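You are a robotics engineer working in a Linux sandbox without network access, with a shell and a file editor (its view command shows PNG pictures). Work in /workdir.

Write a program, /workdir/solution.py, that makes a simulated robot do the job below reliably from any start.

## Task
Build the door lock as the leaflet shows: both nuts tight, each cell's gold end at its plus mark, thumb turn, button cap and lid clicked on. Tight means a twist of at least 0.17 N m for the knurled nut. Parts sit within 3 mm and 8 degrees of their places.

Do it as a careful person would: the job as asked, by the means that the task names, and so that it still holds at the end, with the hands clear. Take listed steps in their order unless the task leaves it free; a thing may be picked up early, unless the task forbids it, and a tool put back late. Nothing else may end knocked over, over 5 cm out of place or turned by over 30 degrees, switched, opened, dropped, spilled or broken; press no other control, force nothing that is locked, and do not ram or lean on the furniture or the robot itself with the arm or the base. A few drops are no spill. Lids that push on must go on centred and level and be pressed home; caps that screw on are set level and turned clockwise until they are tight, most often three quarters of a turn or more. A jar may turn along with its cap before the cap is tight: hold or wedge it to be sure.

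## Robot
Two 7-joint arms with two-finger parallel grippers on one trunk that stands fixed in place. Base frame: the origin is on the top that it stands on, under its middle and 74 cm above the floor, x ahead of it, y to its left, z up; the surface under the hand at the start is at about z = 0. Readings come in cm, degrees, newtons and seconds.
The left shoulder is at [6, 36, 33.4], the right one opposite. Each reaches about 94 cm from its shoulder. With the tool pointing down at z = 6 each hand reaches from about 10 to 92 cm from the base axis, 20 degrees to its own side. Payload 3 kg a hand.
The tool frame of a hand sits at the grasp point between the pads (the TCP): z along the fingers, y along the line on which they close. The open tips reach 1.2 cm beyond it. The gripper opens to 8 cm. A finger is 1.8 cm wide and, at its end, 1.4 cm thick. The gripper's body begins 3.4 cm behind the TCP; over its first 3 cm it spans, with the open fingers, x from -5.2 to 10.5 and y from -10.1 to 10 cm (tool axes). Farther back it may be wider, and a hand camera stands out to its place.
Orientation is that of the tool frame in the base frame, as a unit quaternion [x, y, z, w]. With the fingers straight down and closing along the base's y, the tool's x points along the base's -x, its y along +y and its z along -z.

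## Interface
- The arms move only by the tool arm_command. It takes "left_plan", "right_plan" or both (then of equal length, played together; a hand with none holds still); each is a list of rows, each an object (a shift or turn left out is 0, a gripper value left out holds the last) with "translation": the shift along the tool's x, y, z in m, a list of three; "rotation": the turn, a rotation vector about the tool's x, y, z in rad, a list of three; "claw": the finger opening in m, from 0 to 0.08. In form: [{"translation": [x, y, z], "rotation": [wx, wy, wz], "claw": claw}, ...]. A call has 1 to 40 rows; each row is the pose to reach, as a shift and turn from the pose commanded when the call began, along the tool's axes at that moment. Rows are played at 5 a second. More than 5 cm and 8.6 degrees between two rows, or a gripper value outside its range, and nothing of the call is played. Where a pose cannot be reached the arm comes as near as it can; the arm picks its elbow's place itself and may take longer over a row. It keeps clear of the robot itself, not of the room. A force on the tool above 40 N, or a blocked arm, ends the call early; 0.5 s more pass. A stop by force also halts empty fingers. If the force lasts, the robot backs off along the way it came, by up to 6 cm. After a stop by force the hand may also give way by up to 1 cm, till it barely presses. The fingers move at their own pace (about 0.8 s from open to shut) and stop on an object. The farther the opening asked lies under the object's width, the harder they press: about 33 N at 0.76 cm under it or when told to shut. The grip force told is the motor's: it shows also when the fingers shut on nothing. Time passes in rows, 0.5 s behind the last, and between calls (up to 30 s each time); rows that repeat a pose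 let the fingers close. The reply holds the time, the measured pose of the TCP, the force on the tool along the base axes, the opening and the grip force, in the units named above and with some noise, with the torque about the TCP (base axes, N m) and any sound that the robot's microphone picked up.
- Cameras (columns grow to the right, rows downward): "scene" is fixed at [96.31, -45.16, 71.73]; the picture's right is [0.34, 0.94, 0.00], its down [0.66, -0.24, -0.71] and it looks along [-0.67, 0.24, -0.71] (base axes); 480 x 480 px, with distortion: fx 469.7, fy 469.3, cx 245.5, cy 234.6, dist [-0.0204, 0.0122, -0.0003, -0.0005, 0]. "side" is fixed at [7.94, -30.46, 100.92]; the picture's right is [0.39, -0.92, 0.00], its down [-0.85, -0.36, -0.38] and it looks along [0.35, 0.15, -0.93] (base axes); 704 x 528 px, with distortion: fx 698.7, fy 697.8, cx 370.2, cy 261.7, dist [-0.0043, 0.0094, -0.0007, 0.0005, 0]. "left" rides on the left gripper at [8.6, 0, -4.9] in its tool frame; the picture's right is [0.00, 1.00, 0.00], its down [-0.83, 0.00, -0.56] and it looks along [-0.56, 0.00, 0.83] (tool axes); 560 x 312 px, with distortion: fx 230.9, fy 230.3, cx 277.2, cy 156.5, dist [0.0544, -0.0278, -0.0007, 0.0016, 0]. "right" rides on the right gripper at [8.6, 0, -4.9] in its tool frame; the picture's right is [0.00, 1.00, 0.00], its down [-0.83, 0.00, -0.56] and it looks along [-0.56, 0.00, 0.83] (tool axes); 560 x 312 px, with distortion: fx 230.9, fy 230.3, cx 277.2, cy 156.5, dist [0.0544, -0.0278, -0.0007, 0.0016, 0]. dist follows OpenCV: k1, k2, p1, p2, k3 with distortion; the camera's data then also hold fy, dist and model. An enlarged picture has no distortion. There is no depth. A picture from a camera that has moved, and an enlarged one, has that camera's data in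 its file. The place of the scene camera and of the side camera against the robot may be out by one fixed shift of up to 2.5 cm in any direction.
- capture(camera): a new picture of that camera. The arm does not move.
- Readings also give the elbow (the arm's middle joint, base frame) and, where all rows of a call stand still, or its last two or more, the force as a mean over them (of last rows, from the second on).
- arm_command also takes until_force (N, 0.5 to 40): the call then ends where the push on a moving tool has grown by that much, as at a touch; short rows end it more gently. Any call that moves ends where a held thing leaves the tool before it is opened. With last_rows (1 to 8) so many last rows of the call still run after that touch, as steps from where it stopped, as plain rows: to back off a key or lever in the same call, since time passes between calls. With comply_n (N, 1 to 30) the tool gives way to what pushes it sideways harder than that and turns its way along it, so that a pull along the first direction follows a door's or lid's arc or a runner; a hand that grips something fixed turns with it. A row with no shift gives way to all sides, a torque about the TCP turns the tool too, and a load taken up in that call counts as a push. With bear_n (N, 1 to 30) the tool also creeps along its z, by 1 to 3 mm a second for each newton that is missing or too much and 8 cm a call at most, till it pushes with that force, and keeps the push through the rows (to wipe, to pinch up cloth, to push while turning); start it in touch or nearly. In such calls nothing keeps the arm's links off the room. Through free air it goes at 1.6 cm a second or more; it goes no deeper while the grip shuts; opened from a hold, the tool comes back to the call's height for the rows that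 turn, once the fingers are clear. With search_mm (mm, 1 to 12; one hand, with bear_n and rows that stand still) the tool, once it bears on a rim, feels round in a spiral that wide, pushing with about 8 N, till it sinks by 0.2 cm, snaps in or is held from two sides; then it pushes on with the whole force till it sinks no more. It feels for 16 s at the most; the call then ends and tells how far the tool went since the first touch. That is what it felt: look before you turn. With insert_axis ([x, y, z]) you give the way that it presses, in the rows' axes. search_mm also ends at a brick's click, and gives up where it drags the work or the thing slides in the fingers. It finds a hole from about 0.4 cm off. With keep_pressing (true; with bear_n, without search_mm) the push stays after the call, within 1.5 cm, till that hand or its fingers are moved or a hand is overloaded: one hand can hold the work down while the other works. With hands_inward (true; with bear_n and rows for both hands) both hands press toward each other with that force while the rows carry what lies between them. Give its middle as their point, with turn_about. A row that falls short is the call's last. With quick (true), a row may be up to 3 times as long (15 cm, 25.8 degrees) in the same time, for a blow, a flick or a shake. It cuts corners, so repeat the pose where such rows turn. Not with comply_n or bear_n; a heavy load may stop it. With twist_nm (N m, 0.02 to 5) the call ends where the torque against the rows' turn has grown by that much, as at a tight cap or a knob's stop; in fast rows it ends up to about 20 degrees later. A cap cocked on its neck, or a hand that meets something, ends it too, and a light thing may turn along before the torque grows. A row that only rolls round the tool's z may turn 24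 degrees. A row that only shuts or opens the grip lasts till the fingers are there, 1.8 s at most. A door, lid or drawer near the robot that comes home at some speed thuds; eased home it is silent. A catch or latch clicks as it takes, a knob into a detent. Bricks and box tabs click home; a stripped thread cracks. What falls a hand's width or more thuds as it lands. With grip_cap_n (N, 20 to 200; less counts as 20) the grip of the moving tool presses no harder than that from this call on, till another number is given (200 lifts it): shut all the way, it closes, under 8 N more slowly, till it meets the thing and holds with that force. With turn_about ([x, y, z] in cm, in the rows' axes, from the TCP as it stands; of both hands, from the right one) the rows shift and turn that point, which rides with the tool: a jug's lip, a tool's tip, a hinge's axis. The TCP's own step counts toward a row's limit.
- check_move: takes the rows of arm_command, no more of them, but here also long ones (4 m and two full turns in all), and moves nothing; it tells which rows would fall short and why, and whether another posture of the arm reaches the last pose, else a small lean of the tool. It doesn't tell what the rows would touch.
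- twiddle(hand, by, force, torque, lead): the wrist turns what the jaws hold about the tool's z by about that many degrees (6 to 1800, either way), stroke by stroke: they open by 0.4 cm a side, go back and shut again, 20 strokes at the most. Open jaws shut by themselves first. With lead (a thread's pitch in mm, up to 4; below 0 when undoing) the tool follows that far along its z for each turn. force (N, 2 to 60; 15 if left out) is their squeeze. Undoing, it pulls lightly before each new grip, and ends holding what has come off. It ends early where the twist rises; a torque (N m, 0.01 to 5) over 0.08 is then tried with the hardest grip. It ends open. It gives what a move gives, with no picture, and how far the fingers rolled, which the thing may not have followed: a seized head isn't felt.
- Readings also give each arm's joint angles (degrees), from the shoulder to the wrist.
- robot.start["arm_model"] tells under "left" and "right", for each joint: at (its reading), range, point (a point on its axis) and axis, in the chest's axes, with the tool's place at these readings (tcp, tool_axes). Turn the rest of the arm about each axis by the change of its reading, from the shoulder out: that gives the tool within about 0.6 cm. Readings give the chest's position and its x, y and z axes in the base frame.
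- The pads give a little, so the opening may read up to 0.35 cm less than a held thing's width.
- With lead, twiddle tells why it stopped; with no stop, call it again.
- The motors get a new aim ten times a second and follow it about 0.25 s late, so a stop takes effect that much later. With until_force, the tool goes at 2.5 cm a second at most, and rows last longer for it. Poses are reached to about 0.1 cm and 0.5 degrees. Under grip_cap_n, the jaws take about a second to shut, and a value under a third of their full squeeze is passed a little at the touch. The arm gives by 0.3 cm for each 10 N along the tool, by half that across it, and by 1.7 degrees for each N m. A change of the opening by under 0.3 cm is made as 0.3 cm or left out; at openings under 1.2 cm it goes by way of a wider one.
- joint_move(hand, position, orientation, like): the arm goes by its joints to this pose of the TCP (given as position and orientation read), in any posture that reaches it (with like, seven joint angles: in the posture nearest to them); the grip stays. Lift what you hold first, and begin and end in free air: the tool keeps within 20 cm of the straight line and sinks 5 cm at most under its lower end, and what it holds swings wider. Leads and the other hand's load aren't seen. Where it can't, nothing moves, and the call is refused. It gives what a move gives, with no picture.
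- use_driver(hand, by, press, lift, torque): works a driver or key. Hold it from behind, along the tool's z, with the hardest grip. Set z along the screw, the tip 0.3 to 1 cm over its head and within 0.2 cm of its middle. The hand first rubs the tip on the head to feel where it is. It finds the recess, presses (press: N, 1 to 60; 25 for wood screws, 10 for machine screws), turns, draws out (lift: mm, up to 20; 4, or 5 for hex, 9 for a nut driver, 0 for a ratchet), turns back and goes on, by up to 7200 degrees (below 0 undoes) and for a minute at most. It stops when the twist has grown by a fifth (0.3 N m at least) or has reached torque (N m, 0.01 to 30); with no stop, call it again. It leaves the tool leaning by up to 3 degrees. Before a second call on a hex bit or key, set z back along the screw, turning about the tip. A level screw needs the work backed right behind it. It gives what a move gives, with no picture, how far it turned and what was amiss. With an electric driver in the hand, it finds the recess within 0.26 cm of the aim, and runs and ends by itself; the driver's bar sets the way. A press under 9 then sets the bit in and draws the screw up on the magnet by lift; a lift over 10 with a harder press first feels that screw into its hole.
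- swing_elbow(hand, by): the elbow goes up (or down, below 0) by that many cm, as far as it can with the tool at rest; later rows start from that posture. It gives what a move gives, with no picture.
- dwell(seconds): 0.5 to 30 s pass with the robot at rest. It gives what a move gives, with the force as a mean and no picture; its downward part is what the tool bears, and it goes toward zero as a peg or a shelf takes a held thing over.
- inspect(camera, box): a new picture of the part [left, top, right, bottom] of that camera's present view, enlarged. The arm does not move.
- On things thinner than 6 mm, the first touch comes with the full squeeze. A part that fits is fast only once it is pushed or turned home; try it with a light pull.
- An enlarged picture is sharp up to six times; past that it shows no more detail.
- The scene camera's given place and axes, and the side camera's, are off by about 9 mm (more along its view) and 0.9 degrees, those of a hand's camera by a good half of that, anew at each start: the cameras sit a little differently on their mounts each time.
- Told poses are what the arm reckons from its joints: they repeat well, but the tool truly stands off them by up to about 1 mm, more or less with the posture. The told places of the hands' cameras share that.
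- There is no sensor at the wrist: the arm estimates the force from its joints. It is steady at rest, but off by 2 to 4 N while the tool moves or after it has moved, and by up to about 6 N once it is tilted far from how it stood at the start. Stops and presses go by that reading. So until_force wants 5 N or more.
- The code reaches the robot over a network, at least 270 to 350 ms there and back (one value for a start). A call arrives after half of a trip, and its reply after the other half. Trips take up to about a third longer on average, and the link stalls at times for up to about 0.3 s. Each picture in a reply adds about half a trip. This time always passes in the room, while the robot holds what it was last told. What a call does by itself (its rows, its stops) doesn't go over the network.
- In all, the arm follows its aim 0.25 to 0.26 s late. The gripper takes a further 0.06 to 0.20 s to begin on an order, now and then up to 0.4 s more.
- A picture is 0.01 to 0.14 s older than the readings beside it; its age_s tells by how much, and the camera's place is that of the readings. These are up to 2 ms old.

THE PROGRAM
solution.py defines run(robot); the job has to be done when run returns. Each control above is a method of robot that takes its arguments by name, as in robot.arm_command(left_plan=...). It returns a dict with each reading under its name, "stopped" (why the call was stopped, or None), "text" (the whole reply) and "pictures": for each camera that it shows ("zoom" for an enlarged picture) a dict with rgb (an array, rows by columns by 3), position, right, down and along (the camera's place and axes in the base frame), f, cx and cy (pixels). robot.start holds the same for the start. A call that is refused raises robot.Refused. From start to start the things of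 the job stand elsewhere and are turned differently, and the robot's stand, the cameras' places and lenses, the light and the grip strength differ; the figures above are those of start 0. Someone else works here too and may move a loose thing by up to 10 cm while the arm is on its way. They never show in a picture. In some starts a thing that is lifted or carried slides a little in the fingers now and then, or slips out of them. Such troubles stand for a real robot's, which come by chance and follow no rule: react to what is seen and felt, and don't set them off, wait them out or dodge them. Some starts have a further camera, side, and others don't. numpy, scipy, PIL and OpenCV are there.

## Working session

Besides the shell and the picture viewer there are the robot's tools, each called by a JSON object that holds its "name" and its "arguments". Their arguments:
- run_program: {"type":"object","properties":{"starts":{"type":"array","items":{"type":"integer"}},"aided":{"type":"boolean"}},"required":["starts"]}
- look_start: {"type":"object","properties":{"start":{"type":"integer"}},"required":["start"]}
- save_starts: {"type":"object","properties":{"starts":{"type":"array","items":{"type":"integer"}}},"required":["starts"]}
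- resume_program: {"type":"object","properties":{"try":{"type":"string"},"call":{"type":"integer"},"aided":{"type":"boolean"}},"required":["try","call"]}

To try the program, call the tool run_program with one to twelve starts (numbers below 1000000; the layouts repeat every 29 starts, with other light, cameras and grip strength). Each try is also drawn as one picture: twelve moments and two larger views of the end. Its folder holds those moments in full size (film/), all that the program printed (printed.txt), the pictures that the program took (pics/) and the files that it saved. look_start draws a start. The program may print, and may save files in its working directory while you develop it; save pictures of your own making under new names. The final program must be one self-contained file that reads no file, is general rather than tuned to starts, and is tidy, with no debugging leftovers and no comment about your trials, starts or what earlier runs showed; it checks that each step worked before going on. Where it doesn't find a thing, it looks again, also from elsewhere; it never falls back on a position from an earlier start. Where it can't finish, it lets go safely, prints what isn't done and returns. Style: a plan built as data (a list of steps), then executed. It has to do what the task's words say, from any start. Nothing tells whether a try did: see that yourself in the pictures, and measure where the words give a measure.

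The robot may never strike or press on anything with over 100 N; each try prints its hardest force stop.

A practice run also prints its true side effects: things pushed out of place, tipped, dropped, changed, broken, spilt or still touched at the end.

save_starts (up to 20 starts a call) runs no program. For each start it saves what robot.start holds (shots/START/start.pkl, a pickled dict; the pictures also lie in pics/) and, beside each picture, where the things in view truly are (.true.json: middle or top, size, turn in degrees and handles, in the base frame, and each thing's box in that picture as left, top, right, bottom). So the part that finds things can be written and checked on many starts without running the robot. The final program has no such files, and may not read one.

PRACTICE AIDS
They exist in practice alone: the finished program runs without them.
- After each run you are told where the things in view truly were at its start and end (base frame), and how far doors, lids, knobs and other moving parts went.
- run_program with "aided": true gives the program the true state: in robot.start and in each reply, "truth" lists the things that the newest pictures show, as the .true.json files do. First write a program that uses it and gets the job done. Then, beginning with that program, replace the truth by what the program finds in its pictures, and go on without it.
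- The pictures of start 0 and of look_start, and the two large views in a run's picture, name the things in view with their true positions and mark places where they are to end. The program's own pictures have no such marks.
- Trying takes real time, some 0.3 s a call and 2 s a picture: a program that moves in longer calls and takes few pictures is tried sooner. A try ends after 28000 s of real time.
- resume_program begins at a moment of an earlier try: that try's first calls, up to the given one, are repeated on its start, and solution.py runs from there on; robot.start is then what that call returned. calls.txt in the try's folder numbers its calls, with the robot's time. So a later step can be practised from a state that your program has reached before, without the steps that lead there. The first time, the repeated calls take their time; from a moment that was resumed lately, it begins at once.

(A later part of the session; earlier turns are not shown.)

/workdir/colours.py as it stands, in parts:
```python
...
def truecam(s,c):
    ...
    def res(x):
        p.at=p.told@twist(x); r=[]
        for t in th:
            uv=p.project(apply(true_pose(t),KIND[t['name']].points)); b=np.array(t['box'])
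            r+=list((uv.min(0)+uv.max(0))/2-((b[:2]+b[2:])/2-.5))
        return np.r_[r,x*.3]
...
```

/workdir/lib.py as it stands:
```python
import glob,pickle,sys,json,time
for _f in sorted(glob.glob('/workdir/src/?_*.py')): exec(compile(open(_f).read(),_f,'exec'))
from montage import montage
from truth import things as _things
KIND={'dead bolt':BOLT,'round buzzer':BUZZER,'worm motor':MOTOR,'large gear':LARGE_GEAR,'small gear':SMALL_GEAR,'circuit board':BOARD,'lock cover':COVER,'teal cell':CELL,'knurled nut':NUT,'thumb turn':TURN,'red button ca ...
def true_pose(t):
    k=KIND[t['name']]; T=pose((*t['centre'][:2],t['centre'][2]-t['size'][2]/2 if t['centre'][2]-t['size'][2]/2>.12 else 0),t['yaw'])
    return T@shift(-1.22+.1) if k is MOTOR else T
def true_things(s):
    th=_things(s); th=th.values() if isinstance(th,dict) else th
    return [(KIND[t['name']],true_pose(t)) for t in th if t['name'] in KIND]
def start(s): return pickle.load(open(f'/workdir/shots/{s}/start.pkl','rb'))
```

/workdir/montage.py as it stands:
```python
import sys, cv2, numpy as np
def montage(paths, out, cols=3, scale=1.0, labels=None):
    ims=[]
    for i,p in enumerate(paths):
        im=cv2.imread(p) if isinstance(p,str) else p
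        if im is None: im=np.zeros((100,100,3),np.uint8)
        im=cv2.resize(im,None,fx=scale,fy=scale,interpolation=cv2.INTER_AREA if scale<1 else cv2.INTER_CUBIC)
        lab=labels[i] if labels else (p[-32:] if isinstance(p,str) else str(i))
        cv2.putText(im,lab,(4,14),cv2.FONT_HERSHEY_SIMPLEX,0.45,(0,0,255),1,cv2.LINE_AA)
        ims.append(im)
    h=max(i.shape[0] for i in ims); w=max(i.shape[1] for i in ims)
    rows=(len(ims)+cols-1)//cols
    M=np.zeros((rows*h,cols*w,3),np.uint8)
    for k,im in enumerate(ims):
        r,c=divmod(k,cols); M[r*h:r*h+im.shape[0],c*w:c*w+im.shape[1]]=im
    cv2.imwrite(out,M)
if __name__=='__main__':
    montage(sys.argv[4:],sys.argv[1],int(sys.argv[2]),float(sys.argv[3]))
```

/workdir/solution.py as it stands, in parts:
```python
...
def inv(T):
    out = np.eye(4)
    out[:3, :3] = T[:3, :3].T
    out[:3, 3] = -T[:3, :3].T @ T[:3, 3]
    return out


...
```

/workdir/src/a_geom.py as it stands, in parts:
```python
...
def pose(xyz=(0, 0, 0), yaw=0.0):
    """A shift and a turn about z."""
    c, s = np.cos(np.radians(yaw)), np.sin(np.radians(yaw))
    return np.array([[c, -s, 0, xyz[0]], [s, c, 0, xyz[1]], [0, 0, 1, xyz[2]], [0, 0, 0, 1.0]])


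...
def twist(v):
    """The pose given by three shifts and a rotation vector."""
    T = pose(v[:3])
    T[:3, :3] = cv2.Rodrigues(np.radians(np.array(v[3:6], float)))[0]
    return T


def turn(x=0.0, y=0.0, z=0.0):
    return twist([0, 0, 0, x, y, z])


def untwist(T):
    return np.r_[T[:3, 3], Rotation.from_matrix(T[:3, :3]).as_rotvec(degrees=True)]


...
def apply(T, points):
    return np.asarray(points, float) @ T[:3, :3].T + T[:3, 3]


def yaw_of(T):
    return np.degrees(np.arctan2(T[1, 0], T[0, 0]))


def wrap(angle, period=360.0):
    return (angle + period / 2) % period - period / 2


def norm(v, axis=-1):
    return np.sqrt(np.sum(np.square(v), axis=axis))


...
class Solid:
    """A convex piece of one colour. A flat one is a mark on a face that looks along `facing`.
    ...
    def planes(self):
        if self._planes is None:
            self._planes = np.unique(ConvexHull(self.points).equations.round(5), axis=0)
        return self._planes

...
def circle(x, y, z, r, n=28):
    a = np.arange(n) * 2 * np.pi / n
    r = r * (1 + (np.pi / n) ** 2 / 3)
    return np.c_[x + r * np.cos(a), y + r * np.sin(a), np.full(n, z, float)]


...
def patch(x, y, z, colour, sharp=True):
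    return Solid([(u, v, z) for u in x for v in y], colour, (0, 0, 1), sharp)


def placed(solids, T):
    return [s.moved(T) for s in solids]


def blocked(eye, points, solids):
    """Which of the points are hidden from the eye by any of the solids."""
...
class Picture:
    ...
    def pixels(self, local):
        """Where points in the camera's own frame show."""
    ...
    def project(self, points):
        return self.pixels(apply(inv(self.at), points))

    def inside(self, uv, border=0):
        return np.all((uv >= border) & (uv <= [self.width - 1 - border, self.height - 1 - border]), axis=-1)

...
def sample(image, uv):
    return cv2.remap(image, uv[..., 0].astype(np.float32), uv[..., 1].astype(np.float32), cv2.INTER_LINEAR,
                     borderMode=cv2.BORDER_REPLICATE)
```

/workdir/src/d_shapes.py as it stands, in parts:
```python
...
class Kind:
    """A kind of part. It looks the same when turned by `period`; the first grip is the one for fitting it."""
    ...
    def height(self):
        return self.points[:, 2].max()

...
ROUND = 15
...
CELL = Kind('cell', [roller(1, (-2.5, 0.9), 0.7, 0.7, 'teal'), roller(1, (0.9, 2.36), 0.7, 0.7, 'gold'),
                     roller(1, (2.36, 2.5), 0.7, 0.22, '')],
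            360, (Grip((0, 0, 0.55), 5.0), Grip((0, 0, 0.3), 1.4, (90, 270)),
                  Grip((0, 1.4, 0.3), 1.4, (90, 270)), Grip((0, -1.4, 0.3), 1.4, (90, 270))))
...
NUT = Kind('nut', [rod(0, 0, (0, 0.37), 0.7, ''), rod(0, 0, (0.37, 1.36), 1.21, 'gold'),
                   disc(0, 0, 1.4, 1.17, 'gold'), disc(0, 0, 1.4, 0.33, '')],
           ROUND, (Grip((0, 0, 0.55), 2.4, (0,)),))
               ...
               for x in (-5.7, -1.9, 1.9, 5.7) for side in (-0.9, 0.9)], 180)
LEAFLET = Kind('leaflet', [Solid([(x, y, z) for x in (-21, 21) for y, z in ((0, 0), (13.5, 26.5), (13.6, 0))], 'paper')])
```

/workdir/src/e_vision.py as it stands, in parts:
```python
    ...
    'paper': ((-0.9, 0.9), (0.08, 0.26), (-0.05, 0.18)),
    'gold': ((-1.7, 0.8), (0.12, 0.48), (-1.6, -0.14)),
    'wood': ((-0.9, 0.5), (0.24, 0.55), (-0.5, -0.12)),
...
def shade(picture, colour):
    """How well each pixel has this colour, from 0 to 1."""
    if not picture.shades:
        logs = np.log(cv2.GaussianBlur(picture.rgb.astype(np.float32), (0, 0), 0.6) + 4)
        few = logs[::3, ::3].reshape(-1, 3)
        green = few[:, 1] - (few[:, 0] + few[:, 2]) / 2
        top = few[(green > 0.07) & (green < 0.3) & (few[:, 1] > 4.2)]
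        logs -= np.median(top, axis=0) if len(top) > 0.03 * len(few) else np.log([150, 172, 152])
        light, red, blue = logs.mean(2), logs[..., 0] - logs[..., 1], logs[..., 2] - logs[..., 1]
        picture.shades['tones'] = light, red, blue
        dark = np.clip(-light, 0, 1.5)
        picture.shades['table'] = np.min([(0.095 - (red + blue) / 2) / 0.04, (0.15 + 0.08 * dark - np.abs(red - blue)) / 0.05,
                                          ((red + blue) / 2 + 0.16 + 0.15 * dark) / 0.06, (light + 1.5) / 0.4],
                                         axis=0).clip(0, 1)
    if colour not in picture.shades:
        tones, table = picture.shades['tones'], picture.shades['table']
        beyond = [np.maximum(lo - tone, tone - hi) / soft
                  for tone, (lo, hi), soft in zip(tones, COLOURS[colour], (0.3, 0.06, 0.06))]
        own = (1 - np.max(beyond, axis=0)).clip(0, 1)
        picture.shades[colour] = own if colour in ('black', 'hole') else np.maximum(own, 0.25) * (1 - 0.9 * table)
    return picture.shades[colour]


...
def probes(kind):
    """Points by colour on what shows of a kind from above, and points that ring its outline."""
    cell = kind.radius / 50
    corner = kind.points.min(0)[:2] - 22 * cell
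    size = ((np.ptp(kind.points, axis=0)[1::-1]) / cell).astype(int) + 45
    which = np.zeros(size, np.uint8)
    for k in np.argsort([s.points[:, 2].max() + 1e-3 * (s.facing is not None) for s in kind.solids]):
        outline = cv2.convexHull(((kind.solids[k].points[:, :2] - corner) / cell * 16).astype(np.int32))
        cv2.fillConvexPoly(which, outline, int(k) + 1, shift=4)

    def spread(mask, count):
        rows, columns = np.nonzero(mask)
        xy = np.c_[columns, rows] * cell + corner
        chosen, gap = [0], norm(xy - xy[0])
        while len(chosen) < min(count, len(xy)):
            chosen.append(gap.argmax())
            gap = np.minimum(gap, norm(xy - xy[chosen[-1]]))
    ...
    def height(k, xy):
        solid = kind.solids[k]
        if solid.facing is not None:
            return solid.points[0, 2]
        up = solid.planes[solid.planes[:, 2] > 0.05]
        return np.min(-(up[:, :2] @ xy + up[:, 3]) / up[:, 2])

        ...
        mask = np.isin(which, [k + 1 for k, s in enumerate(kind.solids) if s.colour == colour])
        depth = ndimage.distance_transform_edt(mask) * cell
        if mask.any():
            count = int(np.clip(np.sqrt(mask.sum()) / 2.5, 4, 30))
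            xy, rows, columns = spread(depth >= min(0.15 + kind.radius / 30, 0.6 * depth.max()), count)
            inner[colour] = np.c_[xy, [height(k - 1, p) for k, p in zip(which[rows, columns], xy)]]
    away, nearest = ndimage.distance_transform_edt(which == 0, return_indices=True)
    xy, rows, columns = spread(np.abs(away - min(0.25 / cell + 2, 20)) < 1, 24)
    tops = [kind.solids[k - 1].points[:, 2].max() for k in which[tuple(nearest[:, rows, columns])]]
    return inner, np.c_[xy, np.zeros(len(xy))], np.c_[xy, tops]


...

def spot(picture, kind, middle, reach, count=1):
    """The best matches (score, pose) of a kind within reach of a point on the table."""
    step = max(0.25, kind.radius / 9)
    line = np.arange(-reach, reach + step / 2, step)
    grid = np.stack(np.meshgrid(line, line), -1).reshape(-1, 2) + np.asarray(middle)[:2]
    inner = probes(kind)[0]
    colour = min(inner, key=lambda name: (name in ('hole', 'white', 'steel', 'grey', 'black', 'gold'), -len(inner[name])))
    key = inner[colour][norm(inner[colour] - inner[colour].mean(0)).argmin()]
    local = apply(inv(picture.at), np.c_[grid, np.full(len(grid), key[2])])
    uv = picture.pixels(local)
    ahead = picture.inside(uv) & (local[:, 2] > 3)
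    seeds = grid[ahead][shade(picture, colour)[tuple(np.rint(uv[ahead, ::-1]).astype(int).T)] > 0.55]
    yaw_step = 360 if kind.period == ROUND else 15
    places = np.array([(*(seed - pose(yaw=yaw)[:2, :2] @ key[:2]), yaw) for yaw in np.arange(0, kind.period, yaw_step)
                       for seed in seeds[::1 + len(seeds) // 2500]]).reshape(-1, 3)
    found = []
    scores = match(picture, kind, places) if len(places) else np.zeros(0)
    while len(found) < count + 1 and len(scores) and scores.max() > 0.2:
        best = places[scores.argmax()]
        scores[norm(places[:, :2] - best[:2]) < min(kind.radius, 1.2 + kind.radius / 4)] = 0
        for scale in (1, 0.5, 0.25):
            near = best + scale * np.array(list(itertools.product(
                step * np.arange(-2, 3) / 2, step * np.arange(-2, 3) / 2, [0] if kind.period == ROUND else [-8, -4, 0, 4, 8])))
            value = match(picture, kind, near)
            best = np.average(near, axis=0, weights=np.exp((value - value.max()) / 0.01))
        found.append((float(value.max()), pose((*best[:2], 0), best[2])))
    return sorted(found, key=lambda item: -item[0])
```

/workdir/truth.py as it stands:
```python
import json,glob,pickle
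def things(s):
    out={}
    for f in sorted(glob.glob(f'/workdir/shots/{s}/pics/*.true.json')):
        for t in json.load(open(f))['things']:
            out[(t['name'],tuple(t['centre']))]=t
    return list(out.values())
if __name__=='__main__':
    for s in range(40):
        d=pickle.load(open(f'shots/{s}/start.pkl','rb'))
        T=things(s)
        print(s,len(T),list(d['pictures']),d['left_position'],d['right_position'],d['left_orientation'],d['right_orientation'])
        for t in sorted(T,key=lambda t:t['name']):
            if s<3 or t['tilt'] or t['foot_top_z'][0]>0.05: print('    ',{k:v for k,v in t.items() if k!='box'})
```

View /workdir/view/a.png

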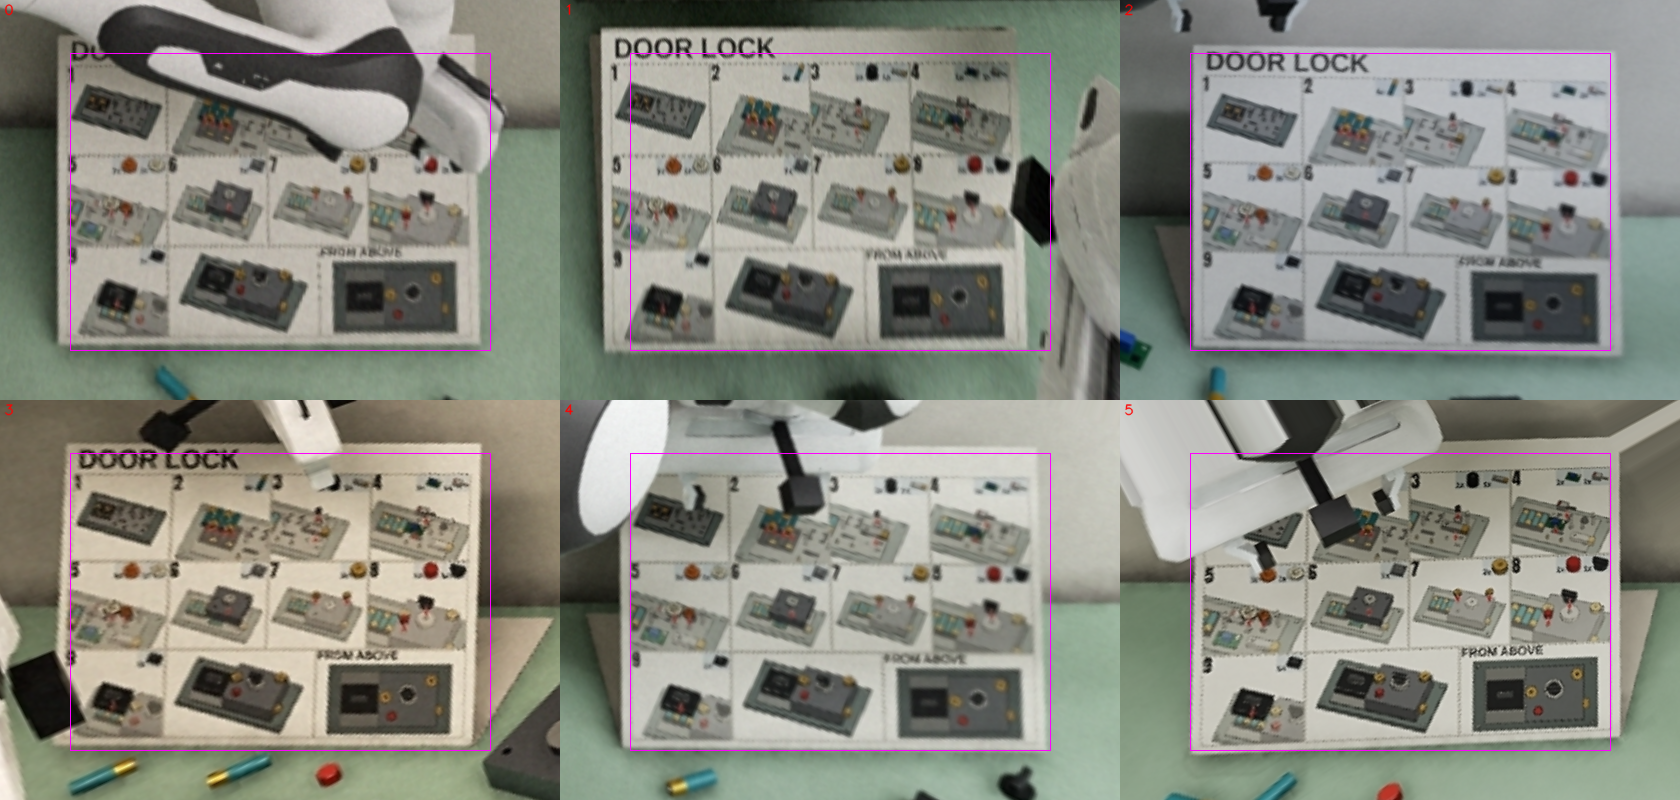

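```bash
cd /workdir; python - <<'E'
s=open('src/d_shapes.py').read()
s=s[:s.index("LEAFLET = ")]+'''SHEET = turn(x=61.5)
LEAFLET = Kind('leaflet', placed([patch((-21, 21), (0, 30.2), 0, 'paper')]
                                 + [patch(x, y, 0.01, 'print') for x, y in (((5.3, 17.8), (1.5, 8.4)), ((-8, 1), (3.8, 7.8)),
                                                                           ((-17.2, -14), (4.2, 6.4)))], SHEET))
LEAFLET_STAND = Solid([(x, y, z) for x in (-21, 21) for y, z in ((0, 0), (14.4, 26.6), (20, 26.6), (20, 0))], '')
'''
open('src/d_shapes.py','w').write(s)
s=open('src/e_vision.py').read()
s=s.replace("""    'gold': ((""","""    'print': ((-9, -0.5), (-0.1, 0.4), (-0.1, 0.3)),
    'gold': ((""")
s=s.replace("if colour in ('black', 'hole')","if colour in ('black', 'hole', 'print')")
s=s.replace("""    for k in np.argsort([s.points[:, 2].max() + 1e-3 * (s.facing is not None) for s in kind.solids]):
        outline = cv2.convexHull(((kind.solids[k].points[:, :2] - corner) / cell * 16).astype(np.int32))
        cv2.fillConvexPoly(which, outline, int(k) + 1, shift=4)""","""    for k, solid in enumerate(kind.solids):
        rim = cv2.convexHull(((solid.points[:, :2] - corner) / cell * 16).astype(np.int32))
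        cv2.fillConvexPoly(which, rim, k + 1, shift=4)""")
s=s.replace("""        if solid.facing is not None:
            return solid.points[0, 2]
        up = solid.planes[solid.planes[:, 2] > 0.05]
        return np.min(""","""        up = solid.planes if solid.facing is None else np.array([np.r_[solid.facing, -solid.facing @ solid.points[0]]])
        up = up[up[:, 2] > 0.05]
        return np.min(""")
s=s.replace("""    tops = [kind.solids[k - 1].points[:, 2].max() for k in which[tuple(nearest[:, rows, columns])]]
""","""    tops = [max(height(which[r, c] - 1, np.array([c, r]) * cell + corner), 0) for r, c in nearest[:, rows, columns].T]
""")
s=s.replace("def spot(picture, kind, middle, reach, count=1):","def spot(picture, kind, middle, reach, count=1, yaws=None):")
s=s.replace("""    yaw_step = 360 if kind.period == ROUND else 15
    places = np.array([(*(seed - pose(yaw=yaw)[:2, :2] @ key[:2]), yaw) for yaw in np.arange(0, kind.period, yaw_step)
                       for seed in seeds[::1 + len(seeds) // 2500]]).reshape(-1, 3)
""","""    seeds = seeds[::1 + len(seeds) // 2500]
    places = np.vstack([np.c_[seeds - pose(yaw=yaw)[:2, :2] @ key[:2], np.full(len(seeds), yaw)]
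                        for yaw in (np.arange(0, kind.period, ROUND) if yaws is None else yaws)])
""")
s=s.replace("name in ('hole', 'white', 'steel', 'grey', 'black', 'gold')","name in ('hole', 'white', 'steel', 'grey', 'paper', 'gold')")
s+='''

# ---------------------------------------------------------------- fitting a shape to the edges in pictures

def outline(picture, solids, T, hiding):
    """Points on the edges that should show, and the edges' normals in the picture."""
    view = inv(picture.at) @ T
    eye = inv(view)[:3, 3]
    points, normals = [np.zeros((0, 3))], [np.zeros((0, 2))]
    for solid in solids:
        local = apply(view, solid.points)
        toward = eye - solid.points[0]
        if not solid.sharp or local[:, 2].min() < 0.5 or solid.facing is not None and toward @ solid.facing < 0.15 * norm(toward):
            continue
        flat = local[:, :2] / local[:, 2:] * picture.focal
        first = cv2.convexHull(flat.astype(np.float32), returnPoints=False)[:, 0]
        second = np.roll(first, -1)
        run = flat[second] - flat[first]
        ends = np.r_[0, np.cumsum(norm(run))]
        at = np.arange(2, ends[-1], max(4, ends[-1] / 250))
        side = np.searchsorted(ends, at) - 1
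        share = ((at - ends[side]) / norm(run[side]))[:, None]
        points.append(solid.points[first[side]] * (1 - share) + solid.points[second[side]] * share)
        normals.append(run[side, ::-1] * [1, -1] / norm(run[side])[:, None])
    points, normals = np.vstack(points), np.vstack(normals)
    local = apply(view, points)
    keep = picture.inside(picture.pixels(local), 4) & (norm(local[:, :2]) < 1.5 * local[:, 2])
    keep[keep] = ~blocked(eye, points[keep], solids)
    keep[keep] = ~blocked(picture.at[:3, 3], apply(T, points[keep]), hiding)
    return points[keep], normals[keep]


def nearest_edges(picture, uv, normals, reach):
    """The offsets along the normals of the best edges within `reach` pixels, and their contrast."""
    pitch = max(0.5, reach.max() / 30)
    lag = max(1, round(1 / pitch))
    steps = np.arange(-int(reach.max() / pitch) - lag - 1, int(reach.max() / pitch) + lag + 2) * pitch
    along = normals[:, ::-1] * [-1, 1]
    profile = sum(sample(picture.tone, (uv + k * along)[:, None] + steps[:, None] * normals[:, None]) for k in (-1, 0, 1)) / 3
    rise, steps = norm(profile[:, 2 * lag:] - profile[:, :-2 * lag]), steps[lag:-lag]
    peaks = rise[:, 1:-1] * (rise[:, 1:-1] >= rise[:, :-2]) * (rise[:, 1:-1] > rise[:, 2:])
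    peaks *= np.abs(steps[1:-1]) <= reach[:, None]
    best = np.argmax(np.sqrt(peaks) * np.exp(-(steps[1:-1] / reach[:, None]) ** 2), axis=1)
    rows = np.arange(len(uv))
    before, top, after = (rise[rows, best + k] for k in range(3))
    between_steps = (0.5 * (before - after) / np.minimum(before - 2 * top + after, -1e-6)).clip(-0.5, 0.5)
    return steps[best + 1] + pitch * between_steps, peaks[rows, best]


def fit(views, solids, guess, spread, reach=0.3, start=None):
    """The pose that lays a shape on the edges of the views (picture, solids in the way), and the share of edges found.

    `spread` tells how far the pose may be off the guess, along and about the shape's axes.
    """
    T = guess if start is None else start
    trust = 1 / np.square(np.array(spread, float))
    found = 0.0
    for span in np.geomspace(reach, 0.06, 3 + int(np.log2(reach / 0.06) * 1.5)):
        slopes, misses, weights, scales, hits = [], [], [], [], []
        for picture, hiding in views:
            points, normals = outline(picture, solids, T, hiding)
            if len(points) < 8:
                continue
            view = inv(picture.at) @ T
            local = apply(view, points)
            uv, size = picture.pixels(local), local[:, 2] / picture.focal[0]
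            offset, contrast = nearest_edges(picture, uv, normals, np.maximum(span / size, 1.6))
            moves = [picture.pixels(apply(view @ twist(v), points)) - uv for v in 1e-3 * np.eye(6)]
            slopes.append(np.array([(m * normals).sum(1) * size / 1e-3 for m in moves]).T)
            misses.append(offset * size)
            scales.append(np.maximum(span / 3.5, 0.6 * size))
            hits.append(contrast > 0.6)
            weights.append(hits[-1] * np.minimum(contrast / 2, 1) * min(1, 150 / len(points)) / (0.03 ** 2 + size ** 2 / 2))
        if not slopes:
            return T, 0.0
        J, miss, weight, scale, hit = (np.concatenate(a) for a in (slopes, misses, weights, scales, hits))
        step, off = np.zeros(6), untwist(inv(guess) @ T)
        for ease in (3, 2, 1.5, 1, 1, 1):
            w = weight / (1 + ((miss - J @ step) / (ease * scale)) ** 2) ** 2
            step = np.linalg.solve(J.T @ (J * w[:, None]) + np.diag(trust), J.T @ (w * miss) - trust * off)
        T = T @ twist(step)
        found = float(np.mean(hit & (np.abs(miss - J @ step) < scale + 0.02)))
    return T, found
'''
open('src/e_vision.py','w').write(s)
E
cat >> lib.py <<'E'
def overlay(pic,solids,T,hiding=(),k=1,gain=.7,im=None,colour=(255,0,255)):
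    if im is None: im=cv2.resize((255*(pic.rgb[...,::-1]/255.)**gain).astype('u1'),None,fx=k,fy=k,interpolation=cv2.INTER_CUBIC)
    P,n=outline(pic,solids,T,hiding)
    for p in pic.project(apply(T,P)): cv2.circle(im,(int(((p[0]+.5)*k-.5)*16),int(((p[1]+.5)*k-.5)*16)),9,colour,-1,cv2.LINE_AA,4)
    return im
E
cat > t_spot2.py <<'E'
from lib import *
from colours import truecam
P=pickle.load(open('plates.pkl','rb')); res={}
for s in range(0,40):
    line=f'{s:2d} '; t0=time.time(); B=pose(P[s][:3,3],round(yaw_of(P[s])/45)*45)
    for c in('scene','side'):
        p,th=truecam(s,c)
        if p is None: continue
        r=spot(p,LEAFLET,apply(B,[0,30,0]),25,yaws=yaw_of(B)+np.arange(-20,21,10))
        line+=f'{c[:2]} '+(f'{r[0][0]:.2f}/{r[1][0] if len(r)>1 else 0:.2f} {untwist(inv(B)@r[0][1])[[0,1,5]].round(1)} | ' if r else 'none | ')
        if c=='side':
            for k in KIND.values():
                tr=[true_pose(t) for t in th if KIND[t['name']] is k]
                for sc,T in spot(p,k,B[:3,3],48,count=4 if k is CELL else 2 if k is NUT else 1):
                    d=[(norm(T[:2,3]-t[:2,3]),abs(wrap(yaw_of(T)-yaw_of(t),k.period))) for t in tr] or [(9,0)]
                    res.setdefault(k.name,[]).append((sc,*min(d),s))
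    if s<22: print(line,round(time.time()-t0,1))
for n,a in res.items():
    a=np.array(a); ok=a[:,1]<1.2
    print(f'{n:11s} true {ok.sum()}',np.percentile(a[ok,0],[0,5,20,50]).round(2),'err',np.percentile(a[ok,1],[50,95]).round(2),np.percentile(a[ok,2],[50,90,100]).round(),'false',np.sort(a[~ok,0])[::-1][:5].round(2))
E
python t_spot2.py
```

```text
 0 sc 0.57/0.52 [ 2.5 26.3  1.2] | si 0.69/0.52 [ 3.  26.3  1.9] |  1.2
 1 sc 0.70/0.60 [ 0.9 25.9  0.4] | si 0.48/0.43 [ 1.2 25.6  0.4] |  1.0
 2 sc 0.56/0.52 [25.3 10.7 -2. ] | si 0.48/0.47 [ 12.4  13.9 -19.9] |  0.9
 3 sc 0.64/0.53 [ 2.2 25.9  0.8] | si 0.70/0.52 [ 2.2 25.9  0.8] |  1.0
 4 sc 0.76/0.62 [ 0.9 26.2  1.9] | si 0.61/0.57 [ 1.2 25.8 -0.2] |  1.0
 5 sc 0.76/0.63 [ 0.7 26.3  0.4] | si 0.73/0.66 [ 1.  26.  -0.1] |  1.0
 6 sc 0.61/0.51 [ 1.2 25.7  0.3] | si 0.67/0.51 [ 1.5 25.6  0.8] |  1.0
 7 sc 0.60/0.55 [ 1.  25.8  0.7] | si 0.67/0.52 [ 1.2 25.7 -0.4] |  0.9
 8 sc 0.64/0.52 [ 4.2 25.6  2.6] | si 0.64/0.56 [-1.9 26.1 -0. ] |  1.0
 9 sc 0.69/0.53 [ 2.6 25.5  0.4] | si 0.64/0.51 [ 2.4 25.4 -0.4] |  1.0
10 sc 0.68/0.52 [ 3.5 25.   0. ] | si 0.65/0.50 [ 3.5 25.2 -0.3] |  1.0
11 sc 0.59/0.48 [15.9 24.2 -6.8] | si 0.43/0.42 [ 1.1 26.6 18.6] |  1.0
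12 sc 0.77/0.62 [ 1.9 26.2  0.4] | si 0.56/0.43 [ 1.8 26.2  0.5] |  1.1
13 sc 0.67/0.62 [ 1.  26.5 -1. ] | si 0.52/0.50 [ 9.2 25.7  1. ] |  1.0
14 sc 0.59/0.56 [ 1.3 26.4  1.4] | si 0.62/0.52 [ 0.2 26.5  0.2] |  1.0
15 sc 0.54/0.51 [ 1.7 26.3 -0.8] | si 0.55/0.53 [17.4 21.9  4.2] |  1.0
16 sc 0.65/0.52 [-0.  25.2  0. ] | si 0.77/0.62 [ 0.6 25.6  0.1] |  1.0
17 sc 0.57/0.48 [ 0.8 25.9 -0.4] | si 0.60/0.48 [ 1.1 25.5 -0.1] |  1.0
18 sc 0.68/0.53 [-1.3 24.3 -0.1] | si 0.72/0.53 [ 4.8 24.   4.4] |  1.0
19 sc 0.71/0.62 [ 4.4 25.3  0.4] | si 0.68/0.56 [ 4.9 25.1  2.6] |  1.0
20 sc 0.54/0.53 [ 2.9 -6.7 -0.9] | si 0.67/0.65 [ 0.5 25.4 -0.2] |  1.0
21 sc 0.58/0.53 [14.7 25.4  1.3] | si 0.63/0.56 [ 1.9 25.8 -0.5] |  1.0
bolt        true 34 [0.47 0.56 0.75 0.97] err [0.07 0.28] [  1.   5. 180.] false [0.61 0.58 0.57 0.56 0.55]
buzzer      true 7 [0.87 0.88 0.9  0.94] err [0.06 0.19] [3. 4. 4.] false [1.   1.   0.99 0.99 0.99]
motor       true 38 [0.69 0.82 0.95 0.97] err [0.1  0.19] [ 1.  3. 12.] false [0.63 0.63 0.62 0.59 0.59]
large gear  true 33 [0.67 0.85 0.9  0.97] err [0.13 0.29] [2. 6. 7.] false [0.74 0.7  0.69 0.69 0.69]
small gear  true 78 [0.26 0.36 0.38 0.53] err [0.54 1.  ] [5. 7. 7.] false []
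board       true 45 [0.24 0.26 0.45 0.83] err [0.08 1.11] [  1. 114. 180.] false [0.43 0.39 0.36 0.36 0.33]
cover       true 25 [0.57 0.57 0.64 0.7 ] err [0.3  1.11] [ 46. 158. 179.] false [0.71 0.68 0.68 0.67 0.65]
cell        true 159 [0.47 0.63 0.72 0.94] err [0.07 0.23] [  1.   3. 180.] false [0.74 0.69 0.69 0.69 0.68]
nut         true 65 [0.57 0.84 0.97 0.99] err [0.11 0.21] [4. 7. 7.] false [0.73 0.72 0.7  0.7  0.69]
thumb turn  true 36 [0.82 0.93 0.95 0.98] err [0.19 0.28] [ 4. 40. 72.] false [0.98 0.93 0.9  0.82 0.81]
button cap  true 56 [0.55 0.62 0.64 0.87] err [0.14 0.59] [3. 6. 7.] false [0.53 0.53 0.52 0.51 0.51]
lid         true 42 [0.73 0.78 0.93 0.97] err [0.15 0.79] [ 1.  2. 10.] false [0.67 0.66 0.66 0.64 0.62]
```

```bash
cd /workdir; ls; ls src exp runs; wc -l src/*.py
```

```text
build.py
colours.py
dev.py
exp
fitparts.py
fitplate.py
fitplate2.py
fitplate3.py
lay.py
lib.py
montage.py
o1.txt
o2.txt
ortho.py
pics
plate0.pkl
plate_cam.pkl
plate_tool.pkl
plates.pkl
runs
shots
solution.py
spots.pkl
src
start0
t_arm.py
t_arm2.py
t_fing.py
t_fing2.py
t_leaf.py
t_plates.py
t_spot.py
t_spot2.py
truth.py
view
xlib.py
exp:
common.py
t1.py
t2.py

runs:
003_start6
004_start6
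005_start1
006_start1
007_start1
008_start1

src:
a_geom.py
b_arm.py
c_motion.py
d_shapes.py
e_vision.py
  211 src/a_geom.py
  134 src/b_arm.py
  179 src/c_motion.py
  157 src/d_shapes.py
  216 src/e_vision.py
  897 total
```

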